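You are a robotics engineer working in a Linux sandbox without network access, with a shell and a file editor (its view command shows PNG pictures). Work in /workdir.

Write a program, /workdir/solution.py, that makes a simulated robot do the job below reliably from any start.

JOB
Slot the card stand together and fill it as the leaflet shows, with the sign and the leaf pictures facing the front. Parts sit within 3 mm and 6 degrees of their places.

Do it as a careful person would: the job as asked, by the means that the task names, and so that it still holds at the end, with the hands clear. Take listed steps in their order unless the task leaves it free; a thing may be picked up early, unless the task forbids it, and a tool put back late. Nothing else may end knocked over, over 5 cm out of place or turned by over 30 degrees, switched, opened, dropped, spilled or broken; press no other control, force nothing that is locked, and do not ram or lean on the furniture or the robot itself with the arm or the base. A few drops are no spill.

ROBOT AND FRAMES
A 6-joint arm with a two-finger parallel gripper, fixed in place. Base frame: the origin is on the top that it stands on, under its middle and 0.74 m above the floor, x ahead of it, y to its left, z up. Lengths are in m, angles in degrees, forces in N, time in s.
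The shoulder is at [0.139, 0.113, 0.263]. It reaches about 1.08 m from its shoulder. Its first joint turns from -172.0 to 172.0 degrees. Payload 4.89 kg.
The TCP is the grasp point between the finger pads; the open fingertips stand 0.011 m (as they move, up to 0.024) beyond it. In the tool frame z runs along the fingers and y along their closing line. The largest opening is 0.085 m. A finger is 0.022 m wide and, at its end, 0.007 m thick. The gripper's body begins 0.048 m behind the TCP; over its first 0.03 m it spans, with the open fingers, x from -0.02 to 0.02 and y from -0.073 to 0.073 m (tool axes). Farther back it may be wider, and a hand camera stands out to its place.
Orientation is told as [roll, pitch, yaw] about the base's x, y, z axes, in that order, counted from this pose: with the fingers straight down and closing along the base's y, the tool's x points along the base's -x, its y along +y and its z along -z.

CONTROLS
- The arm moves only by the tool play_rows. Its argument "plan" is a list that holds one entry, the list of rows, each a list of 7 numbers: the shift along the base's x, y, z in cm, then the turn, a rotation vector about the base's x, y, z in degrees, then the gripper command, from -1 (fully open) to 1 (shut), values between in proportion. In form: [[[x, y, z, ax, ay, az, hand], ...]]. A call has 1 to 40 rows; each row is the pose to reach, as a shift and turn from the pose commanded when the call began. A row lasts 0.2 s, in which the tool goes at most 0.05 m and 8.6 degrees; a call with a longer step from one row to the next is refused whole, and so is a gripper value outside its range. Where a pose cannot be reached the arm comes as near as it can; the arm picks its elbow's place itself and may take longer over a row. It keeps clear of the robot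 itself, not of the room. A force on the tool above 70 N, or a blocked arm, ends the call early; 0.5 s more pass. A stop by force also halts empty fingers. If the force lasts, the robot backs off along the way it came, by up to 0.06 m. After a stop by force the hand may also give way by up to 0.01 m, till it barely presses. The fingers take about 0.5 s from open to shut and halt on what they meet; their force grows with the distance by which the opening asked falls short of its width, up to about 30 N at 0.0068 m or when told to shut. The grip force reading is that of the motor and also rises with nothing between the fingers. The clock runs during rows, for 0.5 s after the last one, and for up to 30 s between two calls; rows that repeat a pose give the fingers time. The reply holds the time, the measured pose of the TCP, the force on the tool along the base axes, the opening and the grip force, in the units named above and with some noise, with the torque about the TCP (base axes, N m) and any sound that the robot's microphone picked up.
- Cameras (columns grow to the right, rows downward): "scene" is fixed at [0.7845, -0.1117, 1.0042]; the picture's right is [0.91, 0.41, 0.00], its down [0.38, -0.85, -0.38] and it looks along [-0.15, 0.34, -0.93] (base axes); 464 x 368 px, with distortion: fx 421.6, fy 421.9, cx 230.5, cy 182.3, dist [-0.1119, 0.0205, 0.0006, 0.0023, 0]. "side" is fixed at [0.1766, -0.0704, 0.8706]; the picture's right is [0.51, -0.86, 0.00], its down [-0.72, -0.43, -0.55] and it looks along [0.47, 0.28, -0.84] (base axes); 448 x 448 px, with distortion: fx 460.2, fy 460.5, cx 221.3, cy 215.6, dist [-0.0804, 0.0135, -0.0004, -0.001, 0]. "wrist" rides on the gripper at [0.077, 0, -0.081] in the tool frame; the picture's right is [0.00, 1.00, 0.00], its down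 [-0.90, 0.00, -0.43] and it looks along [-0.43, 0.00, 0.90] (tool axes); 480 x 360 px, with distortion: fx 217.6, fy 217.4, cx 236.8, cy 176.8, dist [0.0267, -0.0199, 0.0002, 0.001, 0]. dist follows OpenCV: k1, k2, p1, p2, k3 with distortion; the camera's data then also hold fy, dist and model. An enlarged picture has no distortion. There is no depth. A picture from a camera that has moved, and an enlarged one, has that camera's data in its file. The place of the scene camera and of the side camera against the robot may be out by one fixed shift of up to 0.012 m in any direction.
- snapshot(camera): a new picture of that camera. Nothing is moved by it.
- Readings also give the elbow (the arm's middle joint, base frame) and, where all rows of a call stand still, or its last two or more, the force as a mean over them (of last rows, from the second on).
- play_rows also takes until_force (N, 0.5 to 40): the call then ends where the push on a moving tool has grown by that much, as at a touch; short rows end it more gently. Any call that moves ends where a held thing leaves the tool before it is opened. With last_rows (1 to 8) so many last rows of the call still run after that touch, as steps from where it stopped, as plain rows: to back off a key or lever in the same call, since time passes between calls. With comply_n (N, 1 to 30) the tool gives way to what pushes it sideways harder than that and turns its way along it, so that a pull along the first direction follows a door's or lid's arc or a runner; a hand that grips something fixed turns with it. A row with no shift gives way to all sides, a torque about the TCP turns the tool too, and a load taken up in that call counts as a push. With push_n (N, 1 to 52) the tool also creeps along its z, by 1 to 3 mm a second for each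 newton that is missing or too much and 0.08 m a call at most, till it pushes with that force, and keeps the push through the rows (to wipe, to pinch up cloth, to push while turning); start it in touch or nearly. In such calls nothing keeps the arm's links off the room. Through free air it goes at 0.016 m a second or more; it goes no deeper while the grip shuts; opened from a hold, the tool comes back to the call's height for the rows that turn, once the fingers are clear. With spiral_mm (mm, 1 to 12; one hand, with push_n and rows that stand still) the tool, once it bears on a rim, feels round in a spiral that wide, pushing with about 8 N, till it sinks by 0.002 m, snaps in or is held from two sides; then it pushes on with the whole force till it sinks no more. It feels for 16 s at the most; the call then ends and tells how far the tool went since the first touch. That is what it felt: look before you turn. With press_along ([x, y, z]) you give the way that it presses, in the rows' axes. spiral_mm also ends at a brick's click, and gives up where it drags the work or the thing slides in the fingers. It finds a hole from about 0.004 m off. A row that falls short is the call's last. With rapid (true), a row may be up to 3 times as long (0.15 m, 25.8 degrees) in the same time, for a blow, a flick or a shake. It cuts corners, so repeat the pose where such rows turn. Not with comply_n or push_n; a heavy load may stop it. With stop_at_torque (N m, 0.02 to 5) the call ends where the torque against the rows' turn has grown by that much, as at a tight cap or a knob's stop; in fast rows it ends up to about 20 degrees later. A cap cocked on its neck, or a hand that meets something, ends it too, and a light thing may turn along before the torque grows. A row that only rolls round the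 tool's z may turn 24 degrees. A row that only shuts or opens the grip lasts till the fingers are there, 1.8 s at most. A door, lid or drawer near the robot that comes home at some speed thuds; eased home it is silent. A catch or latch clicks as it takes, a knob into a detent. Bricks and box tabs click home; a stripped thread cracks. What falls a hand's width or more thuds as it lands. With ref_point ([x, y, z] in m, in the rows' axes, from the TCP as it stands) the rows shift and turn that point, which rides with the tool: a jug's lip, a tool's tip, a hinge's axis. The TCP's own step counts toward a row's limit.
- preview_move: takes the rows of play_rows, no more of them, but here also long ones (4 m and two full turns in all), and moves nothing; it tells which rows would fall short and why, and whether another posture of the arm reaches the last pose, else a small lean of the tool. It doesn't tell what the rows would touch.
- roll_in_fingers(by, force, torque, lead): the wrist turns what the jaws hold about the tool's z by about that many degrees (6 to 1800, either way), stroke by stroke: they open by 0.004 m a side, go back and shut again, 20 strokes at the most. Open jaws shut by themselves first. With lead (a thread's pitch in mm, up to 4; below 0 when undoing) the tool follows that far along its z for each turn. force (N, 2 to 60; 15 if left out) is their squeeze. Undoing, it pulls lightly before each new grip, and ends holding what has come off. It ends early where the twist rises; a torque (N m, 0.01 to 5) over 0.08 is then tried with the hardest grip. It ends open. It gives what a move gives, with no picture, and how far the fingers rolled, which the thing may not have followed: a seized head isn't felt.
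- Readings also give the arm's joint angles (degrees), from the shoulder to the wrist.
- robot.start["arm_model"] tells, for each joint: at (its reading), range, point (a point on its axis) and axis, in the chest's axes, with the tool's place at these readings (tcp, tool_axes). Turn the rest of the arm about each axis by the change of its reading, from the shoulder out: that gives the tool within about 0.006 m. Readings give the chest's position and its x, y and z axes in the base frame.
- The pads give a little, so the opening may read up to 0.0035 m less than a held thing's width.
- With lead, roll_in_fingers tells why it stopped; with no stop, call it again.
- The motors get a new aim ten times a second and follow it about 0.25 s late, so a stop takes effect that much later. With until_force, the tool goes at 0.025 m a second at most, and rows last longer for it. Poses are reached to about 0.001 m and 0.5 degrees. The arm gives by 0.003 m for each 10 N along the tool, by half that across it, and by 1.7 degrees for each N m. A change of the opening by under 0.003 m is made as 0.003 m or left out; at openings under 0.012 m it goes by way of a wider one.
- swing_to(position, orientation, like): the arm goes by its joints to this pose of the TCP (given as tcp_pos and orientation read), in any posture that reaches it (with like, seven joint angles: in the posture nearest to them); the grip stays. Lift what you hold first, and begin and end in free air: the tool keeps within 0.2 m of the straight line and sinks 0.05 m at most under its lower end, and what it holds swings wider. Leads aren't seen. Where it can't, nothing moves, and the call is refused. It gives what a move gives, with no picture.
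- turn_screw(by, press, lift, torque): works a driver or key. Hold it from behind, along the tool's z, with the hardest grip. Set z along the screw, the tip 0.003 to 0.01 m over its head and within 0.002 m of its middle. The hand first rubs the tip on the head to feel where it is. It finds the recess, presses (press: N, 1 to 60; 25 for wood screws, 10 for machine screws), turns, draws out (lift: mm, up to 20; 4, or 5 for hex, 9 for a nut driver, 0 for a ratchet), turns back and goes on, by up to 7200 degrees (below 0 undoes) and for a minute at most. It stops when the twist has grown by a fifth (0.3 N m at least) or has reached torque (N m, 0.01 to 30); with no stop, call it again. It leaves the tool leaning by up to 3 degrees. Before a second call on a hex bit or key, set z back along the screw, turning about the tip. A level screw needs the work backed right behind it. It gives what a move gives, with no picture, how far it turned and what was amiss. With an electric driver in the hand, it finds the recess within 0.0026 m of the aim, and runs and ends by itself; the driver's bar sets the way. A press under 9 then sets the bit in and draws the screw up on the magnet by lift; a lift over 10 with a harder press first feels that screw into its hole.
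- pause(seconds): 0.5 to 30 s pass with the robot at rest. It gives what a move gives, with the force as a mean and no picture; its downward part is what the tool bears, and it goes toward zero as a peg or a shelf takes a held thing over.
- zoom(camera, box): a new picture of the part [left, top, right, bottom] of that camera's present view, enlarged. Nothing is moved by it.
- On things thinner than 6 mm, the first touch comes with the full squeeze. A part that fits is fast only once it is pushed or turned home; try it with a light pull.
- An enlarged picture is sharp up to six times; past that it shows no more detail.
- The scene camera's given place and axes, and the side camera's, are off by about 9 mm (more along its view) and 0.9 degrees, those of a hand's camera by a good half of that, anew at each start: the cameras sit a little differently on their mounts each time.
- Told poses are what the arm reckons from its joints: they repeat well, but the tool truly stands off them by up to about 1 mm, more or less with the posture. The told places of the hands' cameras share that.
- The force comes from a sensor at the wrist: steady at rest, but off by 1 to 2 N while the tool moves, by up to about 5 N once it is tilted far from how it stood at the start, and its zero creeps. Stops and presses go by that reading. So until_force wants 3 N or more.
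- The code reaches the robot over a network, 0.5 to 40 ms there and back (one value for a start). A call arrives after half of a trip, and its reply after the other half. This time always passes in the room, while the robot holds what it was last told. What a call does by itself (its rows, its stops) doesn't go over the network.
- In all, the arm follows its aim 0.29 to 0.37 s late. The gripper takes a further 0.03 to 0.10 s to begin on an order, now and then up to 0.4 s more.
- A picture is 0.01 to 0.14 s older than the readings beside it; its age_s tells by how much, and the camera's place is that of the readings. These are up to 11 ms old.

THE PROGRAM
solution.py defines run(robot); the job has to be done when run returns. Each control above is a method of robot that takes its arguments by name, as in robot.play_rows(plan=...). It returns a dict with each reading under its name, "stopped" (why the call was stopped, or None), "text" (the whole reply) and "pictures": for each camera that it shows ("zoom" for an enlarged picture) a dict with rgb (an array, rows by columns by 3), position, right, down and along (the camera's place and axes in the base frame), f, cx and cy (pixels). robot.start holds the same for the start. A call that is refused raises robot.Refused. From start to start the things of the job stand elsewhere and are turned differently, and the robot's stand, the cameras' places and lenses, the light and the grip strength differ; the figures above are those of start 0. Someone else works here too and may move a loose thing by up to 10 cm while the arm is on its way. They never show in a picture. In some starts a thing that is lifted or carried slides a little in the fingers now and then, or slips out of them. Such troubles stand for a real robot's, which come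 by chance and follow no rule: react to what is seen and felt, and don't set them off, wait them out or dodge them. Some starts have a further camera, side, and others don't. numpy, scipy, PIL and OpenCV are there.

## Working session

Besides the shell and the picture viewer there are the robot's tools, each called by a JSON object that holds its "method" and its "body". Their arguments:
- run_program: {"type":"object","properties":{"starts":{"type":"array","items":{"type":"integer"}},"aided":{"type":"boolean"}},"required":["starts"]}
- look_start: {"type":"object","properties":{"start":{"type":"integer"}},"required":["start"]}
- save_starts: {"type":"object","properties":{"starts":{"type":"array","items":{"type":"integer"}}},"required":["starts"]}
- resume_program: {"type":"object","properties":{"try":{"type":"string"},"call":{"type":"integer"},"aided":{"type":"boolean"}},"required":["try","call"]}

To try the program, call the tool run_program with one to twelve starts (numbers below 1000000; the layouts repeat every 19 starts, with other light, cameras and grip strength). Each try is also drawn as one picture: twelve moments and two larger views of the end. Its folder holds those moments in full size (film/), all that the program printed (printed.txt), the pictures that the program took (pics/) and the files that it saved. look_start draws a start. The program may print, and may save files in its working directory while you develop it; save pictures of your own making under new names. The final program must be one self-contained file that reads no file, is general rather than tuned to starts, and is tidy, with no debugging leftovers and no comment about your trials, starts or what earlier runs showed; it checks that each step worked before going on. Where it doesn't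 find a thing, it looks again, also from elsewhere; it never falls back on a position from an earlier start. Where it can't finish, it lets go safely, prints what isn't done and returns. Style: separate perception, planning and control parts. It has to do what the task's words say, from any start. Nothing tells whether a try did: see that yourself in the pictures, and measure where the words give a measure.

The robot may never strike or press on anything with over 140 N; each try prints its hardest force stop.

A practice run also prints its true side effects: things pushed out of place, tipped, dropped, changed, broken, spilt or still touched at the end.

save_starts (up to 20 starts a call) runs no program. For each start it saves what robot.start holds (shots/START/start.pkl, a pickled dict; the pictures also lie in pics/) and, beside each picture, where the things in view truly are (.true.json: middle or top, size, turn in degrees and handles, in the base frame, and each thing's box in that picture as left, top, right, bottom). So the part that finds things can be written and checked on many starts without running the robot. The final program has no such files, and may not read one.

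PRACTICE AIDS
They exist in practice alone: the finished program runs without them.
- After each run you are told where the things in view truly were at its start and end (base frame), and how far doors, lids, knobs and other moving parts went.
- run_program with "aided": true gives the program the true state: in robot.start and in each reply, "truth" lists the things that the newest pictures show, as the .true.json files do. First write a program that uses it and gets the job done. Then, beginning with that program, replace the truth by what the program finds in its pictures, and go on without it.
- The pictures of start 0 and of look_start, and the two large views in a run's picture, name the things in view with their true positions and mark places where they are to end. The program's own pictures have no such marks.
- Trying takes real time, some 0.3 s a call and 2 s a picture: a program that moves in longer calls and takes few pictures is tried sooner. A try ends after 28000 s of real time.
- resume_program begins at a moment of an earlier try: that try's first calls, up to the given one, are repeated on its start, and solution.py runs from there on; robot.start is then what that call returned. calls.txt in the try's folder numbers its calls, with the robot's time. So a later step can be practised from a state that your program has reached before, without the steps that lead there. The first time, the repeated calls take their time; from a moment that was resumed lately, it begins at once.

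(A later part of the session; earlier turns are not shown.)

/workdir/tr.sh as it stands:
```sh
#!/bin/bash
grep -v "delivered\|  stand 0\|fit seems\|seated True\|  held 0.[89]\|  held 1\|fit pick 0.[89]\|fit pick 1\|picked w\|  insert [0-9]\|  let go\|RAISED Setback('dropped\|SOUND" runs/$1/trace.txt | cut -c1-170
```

{"method": "run_program", "body": {"starts": [1008,1027,118,119,120,121,122,123,124,125,126,127]}}

```text
start 1008: the program ran to its end; ended at 534 s after 294 calls; force stops 0; side effects: none; picture: runs/044_start1008/film.png
truly, at the start (base frame, m): stand base middle [0.76, 0.23, 0.024], turned 0.0 degrees; stepped side middle [0.625, 0.208, 0.075], turned 0.0 degrees; stepped side middle [0.57, 0.208, 0.075], turned 0.0 degrees; sign rail middle [0.465, 0.082, 0.039], turned 0.0 degrees; plain rail middle [0.465, 0.142, 0.039], turned 0.0 degrees; plain rail middle [0.465, 0.202, 0.039], turned 0.0 degrees; plain rail middle [0.465, 0.262, 0.039], turned 0.0 degrees; plain rail middle [0.465, 0.322, 0.039], turned 0.0 degrees; red card box middle [1.065, 0.137, 0.048], turned 0.0 degrees; yellow card box middle [0.925, 0.267, 0.048], turned 0.0 degrees; green card box middle [0.925, 0.137, 0.048], turned 0.0 degrees; purple card box middle [1.065, 0.267, 0.048], turned 0.0 degrees; green leaf blotter middle [0.237, 0.373, 0.024], turned 0.0 degrees; red leaf blotter middle [0.237, 0.275, 0.024], turned 0.0 degrees; felt pad middle [0.237, 0.177, 0.024], turned 0.0 degrees; wing nut middle [0.108, 0.18, 0.019], turned 90.0 degrees
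truly, at the end (base frame, m): stand base middle [0.76, 0.23, 0.024], turned 0.0 degrees; stepped side middle [0.797, 0.237, 0.094], turned 0.0 degrees; stepped side middle [0.725, 0.237, 0.094], turned 0.0 degrees; sign rail middle [0.761, 0.184, 0.07], turned 0.0 degrees; plain rail middle [0.761, 0.21, 0.09], turned 0.0 degrees; plain rail middle [0.761, 0.236, 0.11], turned 0.0 degrees; plain rail middle [0.761, 0.262, 0.13], turned 0.0 degrees; plain rail middle [0.761, 0.288, 0.15], turned 0.0 degrees; red card box middle [0.762, 0.197, 0.119], turned 0.0 degrees; yellow card box middle [0.761, 0.222, 0.139], turned 0.0 degrees; green card box middle [0.761, 0.249, 0.159], turned 0.0 degrees; purple card box middle [0.76, 0.276, 0.179], turned 0.0 degrees; green leaf blotter middle [0.237, 0.373, 0.024], turned 0.0 degrees; red leaf blotter middle [0.237, 0.275, 0.024], turned 0.0 degrees; felt pad middle [0.237, 0.177, 0.024], turned 0.0 degrees; wing nut middle [0.108, 0.18, 0.019], turned 90.0 degrees
Setback: stopped in row 6: the held thing left the tool; the commanded pose is now the measured one
cpu 69 calls 295

start 1027: the program ran to its end; ended at 483 s after 271 calls; force stops 0; side effects: none; picture: runs/044_start1027/film.png
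truly, at the start (base frame, m): stand base middle [0.76, 0.231, 0.024], turned 0.0 degrees; stepped side middle [0.625, 0.208, 0.075], turned 0.0 degrees; stepped side middle [0.57, 0.208, 0.075], turned 0.0 degrees; sign rail middle [0.465, 0.082, 0.039], turned 0.0 degrees; plain rail middle [0.465, 0.142, 0.039], turned 0.0 degrees; plain rail middle [0.465, 0.202, 0.039], turned 0.0 degrees; plain rail middle [0.465, 0.262, 0.039], turned 0.0 degrees; plain rail middle [0.465, 0.322, 0.039], turned 0.0 degrees; red card box middle [1.065, 0.137, 0.048], turned 0.0 degrees; yellow card box middle [0.925, 0.267, 0.048], turned 0.0 degrees; green card box middle [0.925, 0.137, 0.048], turned 0.0 degrees; purple card box middle [1.065, 0.267, 0.048], turned 0.0 degrees
truly, at the end (base frame, m): stand base middle [0.76, 0.23, 0.024], turned 0.0 degrees; stepped side middle [0.797, 0.237, 0.094], turned 0.0 degrees; stepped side middle [0.724, 0.238, 0.094], turned 0.0 degrees; sign rail middle [0.76, 0.184, 0.07], turned 0.0 degrees; plain rail middle [0.76, 0.21, 0.09], turned 0.0 degrees; plain rail middle [0.761, 0.236, 0.11], turned 0.0 degrees; plain rail middle [0.76, 0.262, 0.13], turned 0.0 degrees; plain rail middle [0.761, 0.288, 0.15], turned -1.0 degrees; red card box middle [0.76, 0.196, 0.119], turned -1.0 degrees; yellow card box middle [0.76, 0.223, 0.139], turned -1.0 degrees; green card box middle [0.762, 0.249, 0.159], turned 0.0 degrees; purple card box middle [0.76, 0.275, 0.179], turned 0.0 degrees
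cpu 62 calls 272

start 118: the program ran to its end; ended at 482 s after 270 calls; force stops 0; side effects: none; picture: runs/044_start118/film.png
truly, at the start (base frame, m): stand base middle [0.71, 0.231, 0.024], turned 0.0 degrees; stepped side middle [0.575, 0.208, 0.075], turned 0.0 degrees; stepped side middle [0.52, 0.208, 0.075], turned 0.0 degrees; sign rail middle [0.415, 0.082, 0.039], turned 0.0 degrees; plain rail middle [0.415, 0.142, 0.039], turned 0.0 degrees; plain rail middle [0.415, 0.202, 0.039], turned 0.0 degrees; plain rail middle [0.415, 0.262, 0.039], turned 0.0 degrees; plain rail middle [0.415, 0.322, 0.039], turned 0.0 degrees; red card box middle [1.015, 0.137, 0.048], turned 0.0 degrees; yellow card box middle [0.875, 0.267, 0.048], turned 0.0 degrees; green card box middle [0.875, 0.137, 0.048], turned 0.0 degrees; purple card box middle [1.015, 0.267, 0.048], turned 0.0 degrees; grey project board middle [0.71, 0.207, 0.014], turned 0.0 degrees
truly, at the end (base frame, m): stand base middle [0.71, 0.231, 0.024], turned 0.0 degrees; stepped side middle [0.746, 0.238, 0.094], turned 0.0 degrees; stepped side middle [0.674, 0.238, 0.094], turned 0.0 degrees; sign rail middle [0.71, 0.185, 0.07], turned 0.0 degrees; plain rail middle [0.71, 0.237, 0.11], turned 0.0 degrees; plain rail middle [0.71, 0.211, 0.09], turned 0.0 degrees; plain rail middle [0.71, 0.263, 0.13], turned 0.0 degrees; plain rail middle [0.71, 0.289, 0.15], turned 0.0 degrees; red card box middle [0.71, 0.197, 0.119], turned 0.0 degrees; yellow card box middle [0.71, 0.223, 0.139], turned 0.0 degrees; green card box middle [0.711, 0.25, 0.159], turned 0.0 degrees; purple card box middle [0.71, 0.275, 0.179], turned 0.0 degrees; grey project board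 middle [0.71, 0.207, 0.014], turned 0.0 degrees
cpu 58 calls 271

start 119: the program ran to its end; ended at 477 s after 281 calls; force stops 0; side effects: none; picture: runs/044_start119/film.png
truly, at the start (base frame, m): stand base middle [0.63, -0.322, 0.024], turned -45.0 degrees; stepped side middle [0.518, -0.243, 0.075], turned -45.0 degrees; stepped side middle [0.479, -0.204, 0.075], turned -45.0 degrees; sign rail middle [0.316, -0.22, 0.039], turned -45.0 degrees; plain rail middle [0.358, -0.177, 0.039], turned -45.0 degrees; plain rail middle [0.4, -0.135, 0.039], turned -45.0 degrees; plain rail middle [0.443, -0.092, 0.039], turned -45.0 degrees; plain rail middle [0.485, -0.049, 0.039], turned -45.0 degrees; red card box middle [0.78, -0.603, 0.048], turned -45.0 degrees; yellow card box middle [0.773, -0.412, 0.048], turned -45.0 degrees; green card box middle [0.681, -0.505, 0.048], turned -45.0 degrees; purple card box middle [0.872, -0.511, 0.048], turned -45.0 degrees; grey project board middle [0.613, -0.339, 0.014], turned -45.0 degrees
truly, at the end (base frame, m): stand base middle [0.629, -0.323, 0.024], turned -45.0 degrees; stepped side middle [0.609, -0.293, 0.094], turned -45.0 degrees; stepped side middle [0.66, -0.344, 0.094], turned -45.0 degrees; sign rail middle [0.597, -0.356, 0.07], turned -45.0 degrees; plain rail middle [0.633, -0.319, 0.11], turned -45.0 degrees; plain rail middle [0.615, -0.338, 0.09], turned -45.0 degrees; plain rail middle [0.651, -0.301, 0.13], turned -45.0 degrees; plain rail middle [0.67, -0.282, 0.15], turned -45.0 degrees; red card box middle [0.607, -0.349, 0.119], turned -45.0 degrees; yellow card box middle [0.623, -0.329, 0.139], turned -45.0 degrees; green card box middle [0.643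, -0.311, 0.159], turned -45.0 degrees; purple card box middle [0.66, -0.293, 0.179], turned -45.0 degrees; grey project board middle [0.613, -0.339, 0.014], turned -45.0 degrees
cpu 60 calls 282

start 120: the program ran to its end; ended at 493 s after 289 calls; force stops 0; side effects: none; picture: runs/044_start120/film.png
truly, at the start (base frame, m): stand base middle [0.624, -0.316, 0.024], turned -44.0 degrees; stepped side middle [0.511, -0.239, 0.075], turned -44.0 degrees; stepped side middle [0.471, -0.201, 0.075], turned -44.0 degrees; sign rail middle [0.308, -0.22, 0.039], turned -44.0 degrees; plain rail middle [0.35, -0.176, 0.039], turned -44.0 degrees; plain rail middle [0.391, -0.133, 0.039], turned -44.0 degrees; plain rail middle [0.433, -0.09, 0.039], turned -44.0 degrees; plain rail middle [0.474, -0.046, 0.039], turned -44.0 degrees; red card box middle [0.78, -0.595, 0.048], turned -44.0 degrees; yellow card box middle [0.769, -0.404, 0.048], turned -44.0 degrees; green card box middle [0.679, -0.498, 0.048], turned -44.0 degrees; purple card box middle [0.87, -0.501, 0.048], turned -44.0 degrees; grey project board middle [0.608, -0.333, 0.014], turned -44.0 degrees; red leaf blotter middle [0.291, 0.098, 0.024], turned -45.0 degrees; felt pad middle [0.222, 0.028, 0.024], turned -45.0 degrees
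truly, at the end (base frame, m): stand base middle [0.624, -0.317, 0.024], turned -44.0 degrees; stepped side middle [0.655, -0.337, 0.094], turned -44.0 degrees; stepped side middle [0.603, -0.287, 0.094], turned -44.0 degrees; sign rail middle [0.592, -0.35, 0.07], turned -44.0 degrees; plain rail middle [0.61, -0.332, 0.09], turned -44.0 degrees; plain rail middle [0.628, -0.313, 0.11], turned -44.0 degrees; plain rail middle [0.646, -0.294, 0.13], turned -44.0 degrees; plain rail middle [0.664, -0.275, 0.15], turned -44.0 degrees; red card box middle [0.601, -0.341, 0.119], turned -44.0 degrees; yellow card box middle [0.618, -0.322, 0.139], turned -44.0 degrees; green card box middle [0.637, -0.305, 0.159], turned -44.0 degrees; purple card box middle [0.655, -0.286, 0.179], turned -44.0 degrees; grey project board middle [0.608, -0.333, 0.014], turned -44.0 degrees; red leaf blotter middle [0.291, 0.098, 0.024], turned -45.0 degrees; felt pad middle [0.222, 0.028, 0.024], turned -45.0 degrees
Setback: the plain rail 1 didn't go in
cpu 59 calls 290

start 121: the program ran to its end; ended at 461 s after 272 calls; force stops 0; side effects: none; picture: runs/044_start121/film.png
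truly, at the start (base frame, m): stand base middle [0.636, -0.311, 0.024], turned -45.0 degrees; stepped side middle [0.524, -0.231, 0.075], turned -45.0 degrees; stepped side middle [0.486, -0.192, 0.075], turned -45.0 degrees; sign rail middle [0.322, -0.207, 0.039], turned -45.0 degrees; plain rail middle [0.365, -0.165, 0.039], turned -45.0 degrees; plain rail middle [0.407, -0.122, 0.039], turned -45.0 degrees; plain rail middle [0.45, -0.08, 0.039], turned -45.0 degrees; plain rail middle [0.492, -0.038, 0.039], turned -45.0 degrees; red card box middle [0.784, -0.593, 0.048], turned -45.0 degrees; yellow card box middle [0.778, -0.402, 0.048], turned -45.0 degrees; green card box middle [0.686, -0.494, 0.048], turned -45.0 degrees; purple card box middle [0.877, -0.502, 0.048], turned -45.0 degrees; red leaf blotter middle [0.291, 0.098, 0.024], turned -45.0 degrees; green leaf blotter middle [0.361, 0.167, 0.024], turned -45.0 degrees; felt pad middle [0.222, 0.028, 0.024], turned -45.0 degrees; grey project board middle [0.619, -0.328, 0.014], turned -45.0 degrees
truly, at the end (base frame, m): stand base middle [0.635, -0.312, 0.024], turned -45.0 degrees; stepped side middle [0.666, -0.332, 0.094], turned -45.0 degrees; stepped side middle [0.615, -0.281, 0.094], turned -45.0 degrees; sign rail middle [0.603, -0.344, 0.07], turned -45.0 degrees; plain rail middle [0.639, -0.307, 0.11], turned -45.0 degrees; plain rail middle [0.621, -0.326, 0.09], turned -45.0 degrees; plain rail middle [0.658, -0.289, 0.13], turned -45.0 degrees; plain rail middle [0.676, -0.271, 0.15], turned -45.0 degrees; red card box middle [0.613, -0.336, 0.119], turned -45.0 degrees; yellow card box middle [0.631, -0.318, 0.139], turned -45.0 degrees; green card box middle [0.65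, -0.299, 0.159], turned -45.0 degrees; purple card box middle [0.668, -0.28, 0.179], turned -45.0 degrees; red leaf blotter middle [0.291, 0.098, 0.024], turned -45.0 degrees; green leaf blotter middle [0.361, 0.167, 0.024], turned -45.0 degrees; felt pad middle [0.222, 0.028, 0.024], turned -45.0 degrees; grey project board middle [0.619, -0.328, 0.014], turned -45.0 degrees
cpu 58 calls 273

start 122: the program ran to its end; ended at 479 s after 275 calls; force stops 0; side effects: none; picture: runs/044_start122/film.png
truly, at the start (base frame, m): stand base middle [0.76, 0.231, 0.024], turned 0.0 degrees; stepped side middle [0.625, 0.208, 0.075], turned 0.0 degrees; stepped side middle [0.57, 0.208, 0.075], turned 0.0 degrees; sign rail middle [0.465, 0.082, 0.039], turned 0.0 degrees; plain rail middle [0.465, 0.142, 0.039], turned 0.0 degrees; plain rail middle [0.465, 0.202, 0.039], turned 0.0 degrees; plain rail middle [0.465, 0.262, 0.039], turned 0.0 degrees; plain rail middle [0.465, 0.322, 0.039], turned 0.0 degrees; red card box middle [1.065, 0.137, 0.048], turned 0.0 degrees; yellow card box middle [0.925, 0.267, 0.048], turned 0.0 degrees; green card box middle [0.925, 0.137, 0.048], turned 0.0 degrees; purple card box middle [1.065, 0.267, 0.048], turned 0.0 degrees; grey project board middle [0.76, 0.207, 0.014], turned 0.0 degrees
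truly, at the end (base frame, m): stand base middle [0.76, 0.23, 0.024], turned 0.0 degrees; stepped side middle [0.796, 0.238, 0.094], turned 0.0 degrees; stepped side middle [0.724, 0.238, 0.094], turned 0.0 degrees; sign rail middle [0.76, 0.184, 0.07], turned 0.0 degrees; plain rail middle [0.76, 0.21, 0.09], turned 0.0 degrees; plain rail middle [0.76, 0.237, 0.11], turned 0.0 degrees; plain rail middle [0.76, 0.262, 0.13], turned 0.0 degrees; plain rail middle [0.761, 0.289, 0.15], turned 0.0 degrees; red card box middle [0.76, 0.198, 0.119], turned 0.0 degrees; yellow card box middle [0.761, 0.224, 0.139], turned 0.0 degrees; green card box middle [0.761, 0.249, 0.159], turned 0.0 degrees; purple card box middle [0.76, 0.275, 0.179], turned 0.0 degrees; grey project board middle [0.76, 0.207, 0.014], turned 0.0 degrees
cpu 61 calls 276

start 123: the program ran to its end; ended at 489 s after 279 calls; force stops 0; side effects: none; picture: runs/044_start123/film.png
truly, at the start (base frame, m): stand base middle [0.76, 0.23, 0.024], turned 0.0 degrees; stepped side middle [0.625, 0.208, 0.075], turned 0.0 degrees; stepped side middle [0.57, 0.208, 0.075], turned 0.0 degrees; sign rail middle [0.465, 0.082, 0.039], turned 0.0 degrees; plain rail middle [0.465, 0.142, 0.039], turned 0.0 degrees; plain rail middle [0.465, 0.202, 0.039], turned 0.0 degrees; plain rail middle [0.465, 0.262, 0.039], turned 0.0 degrees; plain rail middle [0.465, 0.322, 0.039], turned 0.0 degrees; red card box middle [1.065, 0.137, 0.048], turned 0.0 degrees; yellow card box middle [0.925, 0.267, 0.048], turned 0.0 degrees; green card box middle [0.925, 0.137, 0.048], turned 0.0 degrees; purple card box middle [1.065, 0.267, 0.048], turned 0.0 degrees; grey project board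 middle [0.76, 0.207, 0.014], turned 0.0 degrees; felt pad middle [0.237, 0.177, 0.024], turned 0.0 degrees
truly, at the end (base frame, m): stand base middle [0.76, 0.229, 0.024], turned -1.0 degrees; stepped side middle [0.797, 0.236, 0.094], turned -1.0 degrees; stepped side middle [0.725, 0.236, 0.094], turned -1.0 degrees; sign rail middle [0.76, 0.183, 0.07], turned -1.0 degrees; plain rail middle [0.76, 0.209, 0.09], turned -1.0 degrees; plain rail middle [0.761, 0.235, 0.11], turned -1.0 degrees; plain rail middle [0.761, 0.261, 0.13], turned -1.0 degrees; plain rail middle [0.761, 0.287, 0.15], turned -1.0 degrees; red card box middle [0.761, 0.195, 0.119], turned -1.0 degrees; yellow card box middle [0.759, 0.222, 0.139], turned -1.0 degrees; green card box middle [0.761, 0.247, 0.159], turned -1.0 degrees; purple card box middle [0.762, 0.273, 0.179], turned -1.0 degrees; grey project board middle [0.76, 0.207, 0.014], turned 0.0 degrees; felt pad middle [0.237, 0.177, 0.024], turned 0.0 degrees
cpu 62 calls 280

start 124: the program ran to its end; ended at 1533 s after 637 calls; force stops 0; side effects: none; picture: runs/044_start124/film.png
truly, at the start (base frame, m): stand base middle [0.763, 0.22, 0.024], turned -1.0 degrees; stepped side middle [0.628, 0.199, 0.075], turned -1.0 degrees; stepped side middle [0.573, 0.2, 0.075], turned -1.0 degrees; sign rail middle [0.466, 0.075, 0.039], turned -1.0 degrees; plain rail middle [0.467, 0.135, 0.039], turned -1.0 degrees; plain rail middle [0.467, 0.195, 0.039], turned -1.0 degrees; plain rail middle [0.468, 0.255, 0.039], turned -1.0 degrees; plain rail middle [0.469, 0.315, 0.039], turned -1.0 degrees; red card box middle [1.067, 0.123, 0.048], turned -1.0 degrees; yellow card box middle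 [0.928, 0.255, 0.048], turned -1.0 degrees; green card box middle [0.927, 0.125, 0.048], turned -1.0 degrees; purple card box middle [1.068, 0.253, 0.048], turned -1.0 degrees; grey project board middle [0.763, 0.197, 0.014], turned -1.0 degrees; card stand leaflet middle [0.762, 0.499, 0.133], turned -4.0 degrees
truly, at the end (base frame, m): stand base middle [0.763, 0.219, 0.024], turned -1.0 degrees; stepped side middle [0.8, 0.226, 0.094], turned -1.0 degrees; stepped side middle [0.727, 0.226, 0.094], turned -1.0 degrees; sign rail middle [0.763, 0.173, 0.07], turned -1.0 degrees; plain rail middle [0.764, 0.251, 0.13], turned -1.0 degrees; plain rail middle [0.763, 0.199, 0.09], turned -1.0 degrees; plain rail middle [0.764, 0.225, 0.11], turned -1.0 degrees; plain rail middle [0.764, 0.277, 0.15], turned -1.0 degrees; red card box middle [0.764, 0.186, 0.119], turned 1.0 degrees; yellow card box middle [0.764, 0.212, 0.139], turned -1.0 degrees; green card box middle [0.764, 0.238, 0.159], turned -1.0 degrees; purple card box middle [0.764, 0.265, 0.179], turned -1.0 degrees; grey project board middle [0.763, 0.197, 0.014], turned -1.0 degrees; card stand leaflet middle [0.762, 0.499, 0.133], turned -4.0 degrees
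Setback: stopped in row 6: the held thing left the tool; the commanded pose is now the measured one
Setback: the plain rail 1 wasn't where it had been
Setback: stopped in row 8: the held thing left the tool; the commanded pose is now the measured one
Setback: the plain rail 1 didn't stay as it was set down
Setback: stopped in row 6: the held thing left the tool; the commanded pose is now the measured one
Setback: stopped in row 40: the held thing left the tool; the commanded pose is now the measured one
cpu 393 calls 638

start 125: the program ran to its end; ended at 476 s after 276 calls; force stops 0; side effects: none; picture: runs/044_start125/film.png
truly, at the start (base frame, m): stand base middle [0.625, -0.324, 0.024], turned -44.0 degrees; stepped side middle [0.512, -0.246, 0.075], turned -44.0 degrees; stepped side middle [0.473, -0.208, 0.075], turned -44.0 degrees; sign rail middle [0.31, -0.225, 0.039], turned -44.0 degrees; plain rail middle [0.351, -0.182, 0.039], turned -44.0 degrees; plain rail middle [0.393, -0.139, 0.039], turned -44.0 degrees; plain rail middle [0.435, -0.096, 0.039], turned -44.0 degrees; plain rail middle [0.477, -0.053, 0.039], turned -44.0 degrees; red card box middle [0.778, -0.603, 0.048], turned -44.0 degrees; yellow card box middle [0.768, -0.413, 0.048], turned -44.0 degrees; green card box middle [0.678, -0.506, 0.048], turned -44.0 degrees; purple card box middle [0.869, -0.51, 0.048], turned -44.0 degrees; grey project board middle [0.608, -0.341, 0.014], turned -44.0 degrees; card stand leaflet middle [0.787, -0.065, 0.133], turned -34.0 degrees
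truly, at the end (base frame, m): stand base middle [0.624, -0.324, 0.024], turned -44.0 degrees; stepped side middle [0.656, -0.344, 0.094], turned -44.0 degrees; stepped side middle [0.604, -0.294, 0.094], turned -44.0 degrees; sign rail middle [0.593, -0.357, 0.07], turned -44.0 degrees; plain rail middle [0.611, -0.339, 0.09], turned -44.0 degrees; plain rail middle [0.629, -0.32, 0.11], turned -44.0 degrees; plain rail middle [0.647, -0.301, 0.13], turned -44.0 degrees; plain rail middle [0.665, -0.282, 0.15], turned -43.0 degrees; red card box middle [0.603, -0.348, 0.119], turned -43.0 degrees; yellow card box middle [0.621, -0.33, 0.139], turned -44.0 degrees; green card box middle [0.639, -0.31, 0.159], turned -44.0 degrees; purple card box middle [0.657, -0.292, 0.179], turned -44.0 degrees; grey project board middle [0.608, -0.341, 0.014], turned -44.0 degrees; card stand leaflet middle [0.787, -0.065, 0.133], turned -34.0 degrees
cpu 60 calls 277

start 126: the program ran to its end; ended at 753 s after 376 calls; force stops 0; side effects: none; picture: runs/044_start126/film.png
truly, at the start (base frame, m): stand base middle [0.76, 0.231, 0.024], turned 0.0 degrees; stepped side middle [0.625, 0.208, 0.075], turned 0.0 degrees; stepped side middle [0.57, 0.208, 0.075], turned 0.0 degrees; sign rail middle [0.465, 0.082, 0.039], turned 0.0 degrees; plain rail middle [0.465, 0.142, 0.039], turned 0.0 degrees; plain rail middle [0.465, 0.202, 0.039], turned 0.0 degrees; plain rail middle [0.465, 0.262, 0.039], turned 0.0 degrees; plain rail middle [0.465, 0.322, 0.039], turned 0.0 degrees; red card box middle [1.065, 0.137, 0.048], turned 0.0 degrees; yellow card box middle [0.925, 0.267, 0.048], turned 0.0 degrees; green card box middle [0.925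, 0.137, 0.048], turned 0.0 degrees; purple card box middle [1.065, 0.267, 0.048], turned 0.0 degrees
truly, at the end (base frame, m): stand base middle [0.76, 0.231, 0.024], turned 0.0 degrees; stepped side middle [0.796, 0.239, 0.094], turned 0.0 degrees; stepped side middle [0.724, 0.238, 0.094], turned 0.0 degrees; sign rail middle [0.76, 0.186, 0.07], turned 0.0 degrees; plain rail middle [0.76, 0.212, 0.09], turned 0.0 degrees; plain rail middle [0.76, 0.238, 0.11], turned 0.0 degrees; plain rail middle [0.76, 0.264, 0.13], turned 0.0 degrees; plain rail middle [0.76, 0.29, 0.15], turned 0.0 degrees; red card box middle [0.76, 0.199, 0.119], turned 0.0 degrees; yellow card box middle [0.761, 0.225, 0.139], turned 1.0 degrees; green card box middle [0.76, 0.251, 0.159], turned 0.0 degrees; purple card box middle [0.76, 0.277, 0.179], turned 0.0 degrees
Setback: stopped in row 12: the held thing left the tool; the commanded pose is now the measured one
Setback: stopped in row 8: the held thing left the tool; the commanded pose is now the measured one
cpu 116 calls 377

start 127: the program ran to its end; ended at 490 s after 278 calls; force stops 0; side effects: none; picture: runs/044_start127/film.png
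truly, at the start (base frame, m): stand base middle [0.761, 0.22, 0.024], turned 0.0 degrees; stepped side middle [0.626, 0.197, 0.075], turned 0.0 degrees; stepped side middle [0.571, 0.197, 0.075], turned 0.0 degrees; sign rail middle [0.466, 0.072, 0.039], turned 0.0 degrees; plain rail middle [0.466, 0.132, 0.039], turned 0.0 degrees; plain rail middle [0.466, 0.192, 0.039], turned 0.0 degrees; plain rail middle [0.466, 0.252, 0.039], turned 0.0 degrees; plain rail middle [0.466, 0.312, 0.039], turned 0.0 degrees; red card box middle [1.066, 0.126, 0.048], turned 0.0 degrees; yellow card box middle [0.926, 0.256, 0.048], turned 0.0 degrees; green card box middle [0.926, 0.126, 0.048], turned 0.0 degrees; purple card box middle [1.066, 0.256, 0.048], turned 0.0 degrees; green leaf blotter middle [0.237, 0.373, 0.024], turned 0.0 degrees; red leaf blotter middle [0.237, 0.275, 0.024], turned 0.0 degrees; felt pad middle [0.237, 0.177, 0.024], turned 0.0 degrees; leaf press leaflet middle [0.025, 0.564, 0.133], turned 0.0 degrees
truly, at the end (base frame, m): stand base middle [0.761, 0.219, 0.024], turned -1.0 degrees; stepped side middle [0.797, 0.226, 0.094], turned -1.0 degrees; stepped side middle [0.725, 0.227, 0.094], turned -1.0 degrees; sign rail middle [0.76, 0.173, 0.07], turned -1.0 degrees; plain rail middle [0.762, 0.251, 0.13], turned -1.0 degrees; plain rail middle [0.761, 0.225, 0.11], turned -1.0 degrees; plain rail middle [0.761, 0.199, 0.09], turned -1.0 degrees; plain rail middle [0.762, 0.277, 0.15], turned -1.0 degrees; red card box middle [0.761, 0.186, 0.119], turned -1.0 degrees; yellow card box middle [0.761, 0.214, 0.139], turned -1.0 degrees; green card box middle [0.763, 0.238, 0.159], turned -1.0 degrees; purple card box middle [0.761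, 0.264, 0.179], turned -1.0 degrees; green leaf blotter middle [0.237, 0.373, 0.024], turned 0.0 degrees; red leaf blotter middle [0.237, 0.275, 0.024], turned 0.0 degrees; felt pad middle [0.237, 0.177, 0.024], turned 0.0 degrees; leaf press leaflet middle [0.025, 0.564, 0.133], turned 0.0 degrees
cpu 59 calls 279
```

```bash
cd /workdir; ls runs/044_start124; ./tr.sh 044_start124; echo; ./tr.sh 044_start120; grep -l blocked runs/044*/trace.txt
```

```text
cal.npy
calls.txt
dump.pkl
endbase.npy
film
film.png
log.pkl
pics
printed.txt
solution.py
trace.txt
[13] calibrate [ 75.9  -2.4 -80.1] [762.94 220.14   8.92   0.     0.    -1.01] 1.00/916/17
[37] == right stepped side [10.  0. 82.] 0
[58] == left stepped side [10.  0. 82.] 0
[79] == sign rail [ 0.  0. 64.] 0
[100] == plain rail 1 [ 0.  0. 64.] 0
[108]    STOP stopped in row 6: the held thing left the tool; the commanded pose is now the measured one [0.5551, 0.1971, 0.1449] [-0.4, 0.7, -0.1] 0.0
[108] install RAISED Setback('stopped in row 6: the held thing left the tool; the commanded pose is now the measured one')
[116]    find_fallen plain rail 1 0.76/74/11 c=[761.52 220.81 122.57] up=[-0.01  0.02  1.  ] yaw=-1 8s
[122]    find_fallen plain rail 1 0.73/176/9 c=[763.22 280.8  142.48] up=[-0.01  0.03  1.  ] yaw=-1 7s
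[122]    refit_fallen plain rail 1 0.73/176/9 c=[763.22 280.8  142.48] up=[-0.01  0.03  1.  ] yaw=-1 8s
[128]    find_fallen plain rail 1 None  6s
[134]    find_fallen plain rail 1 0.75/64/10 c=[766.73 225.07 116.93] up=[0.01 0.05 1.  ] yaw=-2 7s
[140]    find_fallen plain rail 1 0.68/149/6 c=[764.4  276.89 150.4 ] up=[ 0.04 -0.04  1.  ] yaw=-3 6s
[140]    refit_fallen plain rail 1 0.68/149/6 c=[764.4  276.89 150.4 ] up=[ 0.04 -0.04  1.  ] yaw=-3 8s
[146]    find_fallen plain rail 1 None  7s
[152]    find_fallen plain rail 1 None  8s
[158]    find_fallen plain rail 1 None  6s
[164]    find_fallen plain rail 1 None  6s
[170]    find_fallen plain rail 1 None  7s
[176]    find_fallen plain rail 1 None  6s
[182]    find_fallen plain rail 1 None  10s
[182] == plain rail 1 [ 0.  0. 64.] 0
[184]     fit pick 0.66/40/3 
[184] pick RAISED Setback("the plain rail 1 wasn't where it had been")
[184] install RAISED Setback("the plain rail 1 wasn't where it had been")
[190]    find_fallen plain rail 1 None  10s
[196]    find_fallen plain rail 1 None  9s
[202]    find_fallen plain rail 1 None  9s
[208]    find_fallen plain rail 1 0.75/71/9 c=[761.96 223.93 108.66] up=[-0.09 -0.02  1.  ] yaw=1 9s
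[214]    find_fallen plain rail 1 0.69/187/7 c=[765.3  222.56 112.27] up=[ 0.01 -0.01  1.  ] yaw=-1 11s
[214]    refit_fallen plain rail 1 0.69/187/7 c=[765.3  222.56 112.27] up=[ 0.01 -0.01  1.  ] yaw=-1 16s
[220]    find_fallen plain rail 1 0.71/139/6 c=[836.57 116.89  89.32] up=[-0.76  0.65 -0.  ] yaw=84 6s
[226]    find_fallen plain rail 1 None  7s
[226]    refit_fallen plain rail 1 None  8s
[232]    find_fallen plain rail 1 None  9s
[238]    find_fallen plain rail 1 None  6s
[244]    find_fallen plain rail 1 0.75/275/8 c=[467.73 131.47  38.39] up=[ 0.   -0.05  1.  ] yaw=-1 8s
[250]    find_fallen plain rail 1 0.94/243/19 c=[496.   167.73  28.09] up=[ 0.03  1.   -0.  ] yaw=-2 9s
[250]    refit_fallen plain rail 1 0.94/243/19 c=[496.   167.73  28.09] up=[ 0.03  1.   -0.  ] yaw=-2 12s
[250]   MOVE ('plain rail 1', 'edges', 60, 'slants', 43, 45, 'area', 108, 'c=[-156.98 -130.06   68.15] up=[1. 0. 0.] yaw=90') 13s
[250] == plain rail 1 [63. 10. 30.] 90
[258]    STOP stopped in row 8: the held thing left the tool; the commanded pose is now the measured one [0.5598, 0.1624, 0.2302] [-0.6, -0.3, 1.5] 0.0
[258] install RAISED Setback('stopped in row 8: the held thing left the tool; the commanded pose is now the measured one')
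[266]    find_fallen plain rail 1 0.81/312/13 c=[587.62 176.3   31.99] up=[-0.03  1.    0.06] yaw=-13 7s
[272]    refit_fallen plain rail 1 0.90/404/18 c=[587.31 177.19  29.91] up=[ 0.    1.   -0.01] yaw=-13 3s
[272]   MOVE ('plain rail 1', 'edges', 60, 'slants', 15, 75, 'area', 94, 'c=[-164.98 -130.03   68.15] up=[1. 0. 0.] yaw=120') 22s
[272] == plain rail 1 [61. 15. 30.] 90
[298]    find_fallen plain rail 1 None  6s
[298]    refit_fallen plain rail 1 None  8s
[298] install RAISED Setback("the plain rail 1 didn't stay as it was set down")
[304]    find_fallen plain rail 1 0.76/268/8 c=[524.92  59.91  36.72] up=[0.02 0.63 0.78] yaw=29 9s
[310]    find_fallen plain rail 1 0.89/384/16 c=[530.18  52.83  12.28] up=[-0.  1.  0.] yaw=29 7s
[310]    refit_fallen plain rail 1 0.89/384/16 c=[530.18  52.83  12.28] up=[-0.  1.  0.] yaw=29 9s
[310]   MOVE ('plain rail 1', 'edges', 60, 'slants', 45, 45, 'area', 22, 'c=[-156.98 -130.06   68.15] up=[1. 0. 0.] yaw=90') 15s
[310] == plain rail 1 [54. 19. 30.] 90
[312]     fit pick 0.77/135/16 
[320]   held 0.71/154/12 2 [-0.86  0.24 -0.13  0.19  0.19 -0.01]
[334]    refit_fallen plain rail 1 0.92/337/21 c=[605.08  90.53  77.26] up=[-1.  0.  0.] yaw=-11 2s
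[334] == plain rail 1 [-6.  0. 66.] 14
[355] == plain rail 2 [ 0.  0. 64.] 0
[376] == plain rail 3 [ 0.  0. 64.] 0
[397] == plain rail 4 [ 0.  0. 64.] 0
[418] == red card box [-9.  0. 86.] 23
[439] == yellow card box [ 0.  0. 84.] 0
[460] == green card box [ 0.  0. 84.] 0
[468]    STOP stopped in row 6: the held thing left the tool; the commanded pose is now the measured one [0.9024, 0.1411, 0.2382] [-0.3, 0.5, -0.3] 0.0
[468] install RAISED Setback('stopped in row 6: the held thing left the tool; the commanded pose is now the measured one')
[476]    find_fallen green card box 0.95/276/20 c=[922.41  87.7   25.3 ] up=[ 0.    0.97 -0.22] yaw=-1 5s
[484]    refit_fallen green card box 0.99/437/24 c=[922.87  87.35  25.35] up=[-0.    0.97 -0.23] yaw=-1 2s
[484]   MOVE ('green card box', 'edges', 78, 'slants', 32, 60, 'area', 76, 'c=[259.17 -27.01  54.11] up=[-1.  0.  0.] yaw=150') 5s
[484] == green card box [-50.  16.  39.] 90
[508]    refit_fallen green card box 0.98/431/23 c=[1025.56  190.65   62.82] up=[-1. -0.  0.] yaw=95 1s
[508]   MOVE ('green card box', 'faces', 15, 'slants', 30, 60, 'area', 331, 'c=[-100.94 -122.57   39.11] up=[0. 0. 1.] yaw=-0') 2s
[508] == green card box [-18.   0.  81.] 60
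[516]    STOP stopped in row 40: the held thing left the tool; the commanded pose is now the measured one [0.642, 0.0987, 0.2559] [1.3, 0.9, -1.4] 0.0
[516] install RAISED Setback('stopped in row 40: the held thing left the tool; the commanded pose is now the measured one')
[524]    find_fallen green card box 0.95/227/19 c=[667.58  41.88  16.1 ] up=[0.   1.   0.01] yaw=1 7s
[532]    refit_fallen green card box 1.00/462/27 c=[667.89  41.9   16.38] up=[ 0.  1. -0.] yaw=1 2s
[532]   MOVE ('green card box', 'edges', 78, 'slants', 45, 45, 'area', 162, 'c=[187.17 -26.92  54.11] up=[1. 0. 0.] yaw=30') 4s
[532] == green card box [48. 11. 39.] 90
[558]    refit_fallen green card box 0.98/557/23 c=[955.   182.27  63.02] up=[ 1. -0. -0.] yaw=-169 4s
[558]   MOVE ('green card box', 'faces', 15, 'slants', 45, 45, 'area', 292, 'c=[-188.72   61.53   39.11] up=[0. 0. 1.] yaw=180') 2s
[558] == green card box [28. -0. 85.] 45
[586]    refit_fallen green card box 1.00/338/27 c=[575.46 283.05  48.13] up=[-0. -0.  1.] yaw=179 2s
[586] == green card box [ 0.  0. 84.] 0
[609] == purple card box [-24.   0.  86.] 30
[630] review begins
[636] REVIEW None

[13] calibrate [ 74.8   4.7 -79.6] [ 623.97 -316.23    9.25    0.      0.    -43.9 ] 1.00/924/18
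[37] == right stepped side [10.  0. 82.] 0
[58] == left stepped side [10.  0. 82.] 0
[80] == sign rail [ 0.  0. 64.] 0
[101] == plain rail 1 [ 0.  0. 64.] 0
[124] insert RAISED Setback("the plain rail 1 didn't go in")
[124] install RAISED Setback("the plain rail 1 didn't go in")
[138] == plain rail 2 [ 0.  0. 64.] 0
[158] == plain rail 3 [ 0.  0. 64.] 0
[178] == plain rail 4 [ 0.  0. 64.] 0
[198] == red card box [-3.  0. 85.] 8
[219] == yellow card box [24.  0. 84.] 0
[240] == green card box [ 0.  0. 84.] 0
[261] == purple card box [-6.  0. 86.] 14
[282] review begins
[288] REVIEW None
```

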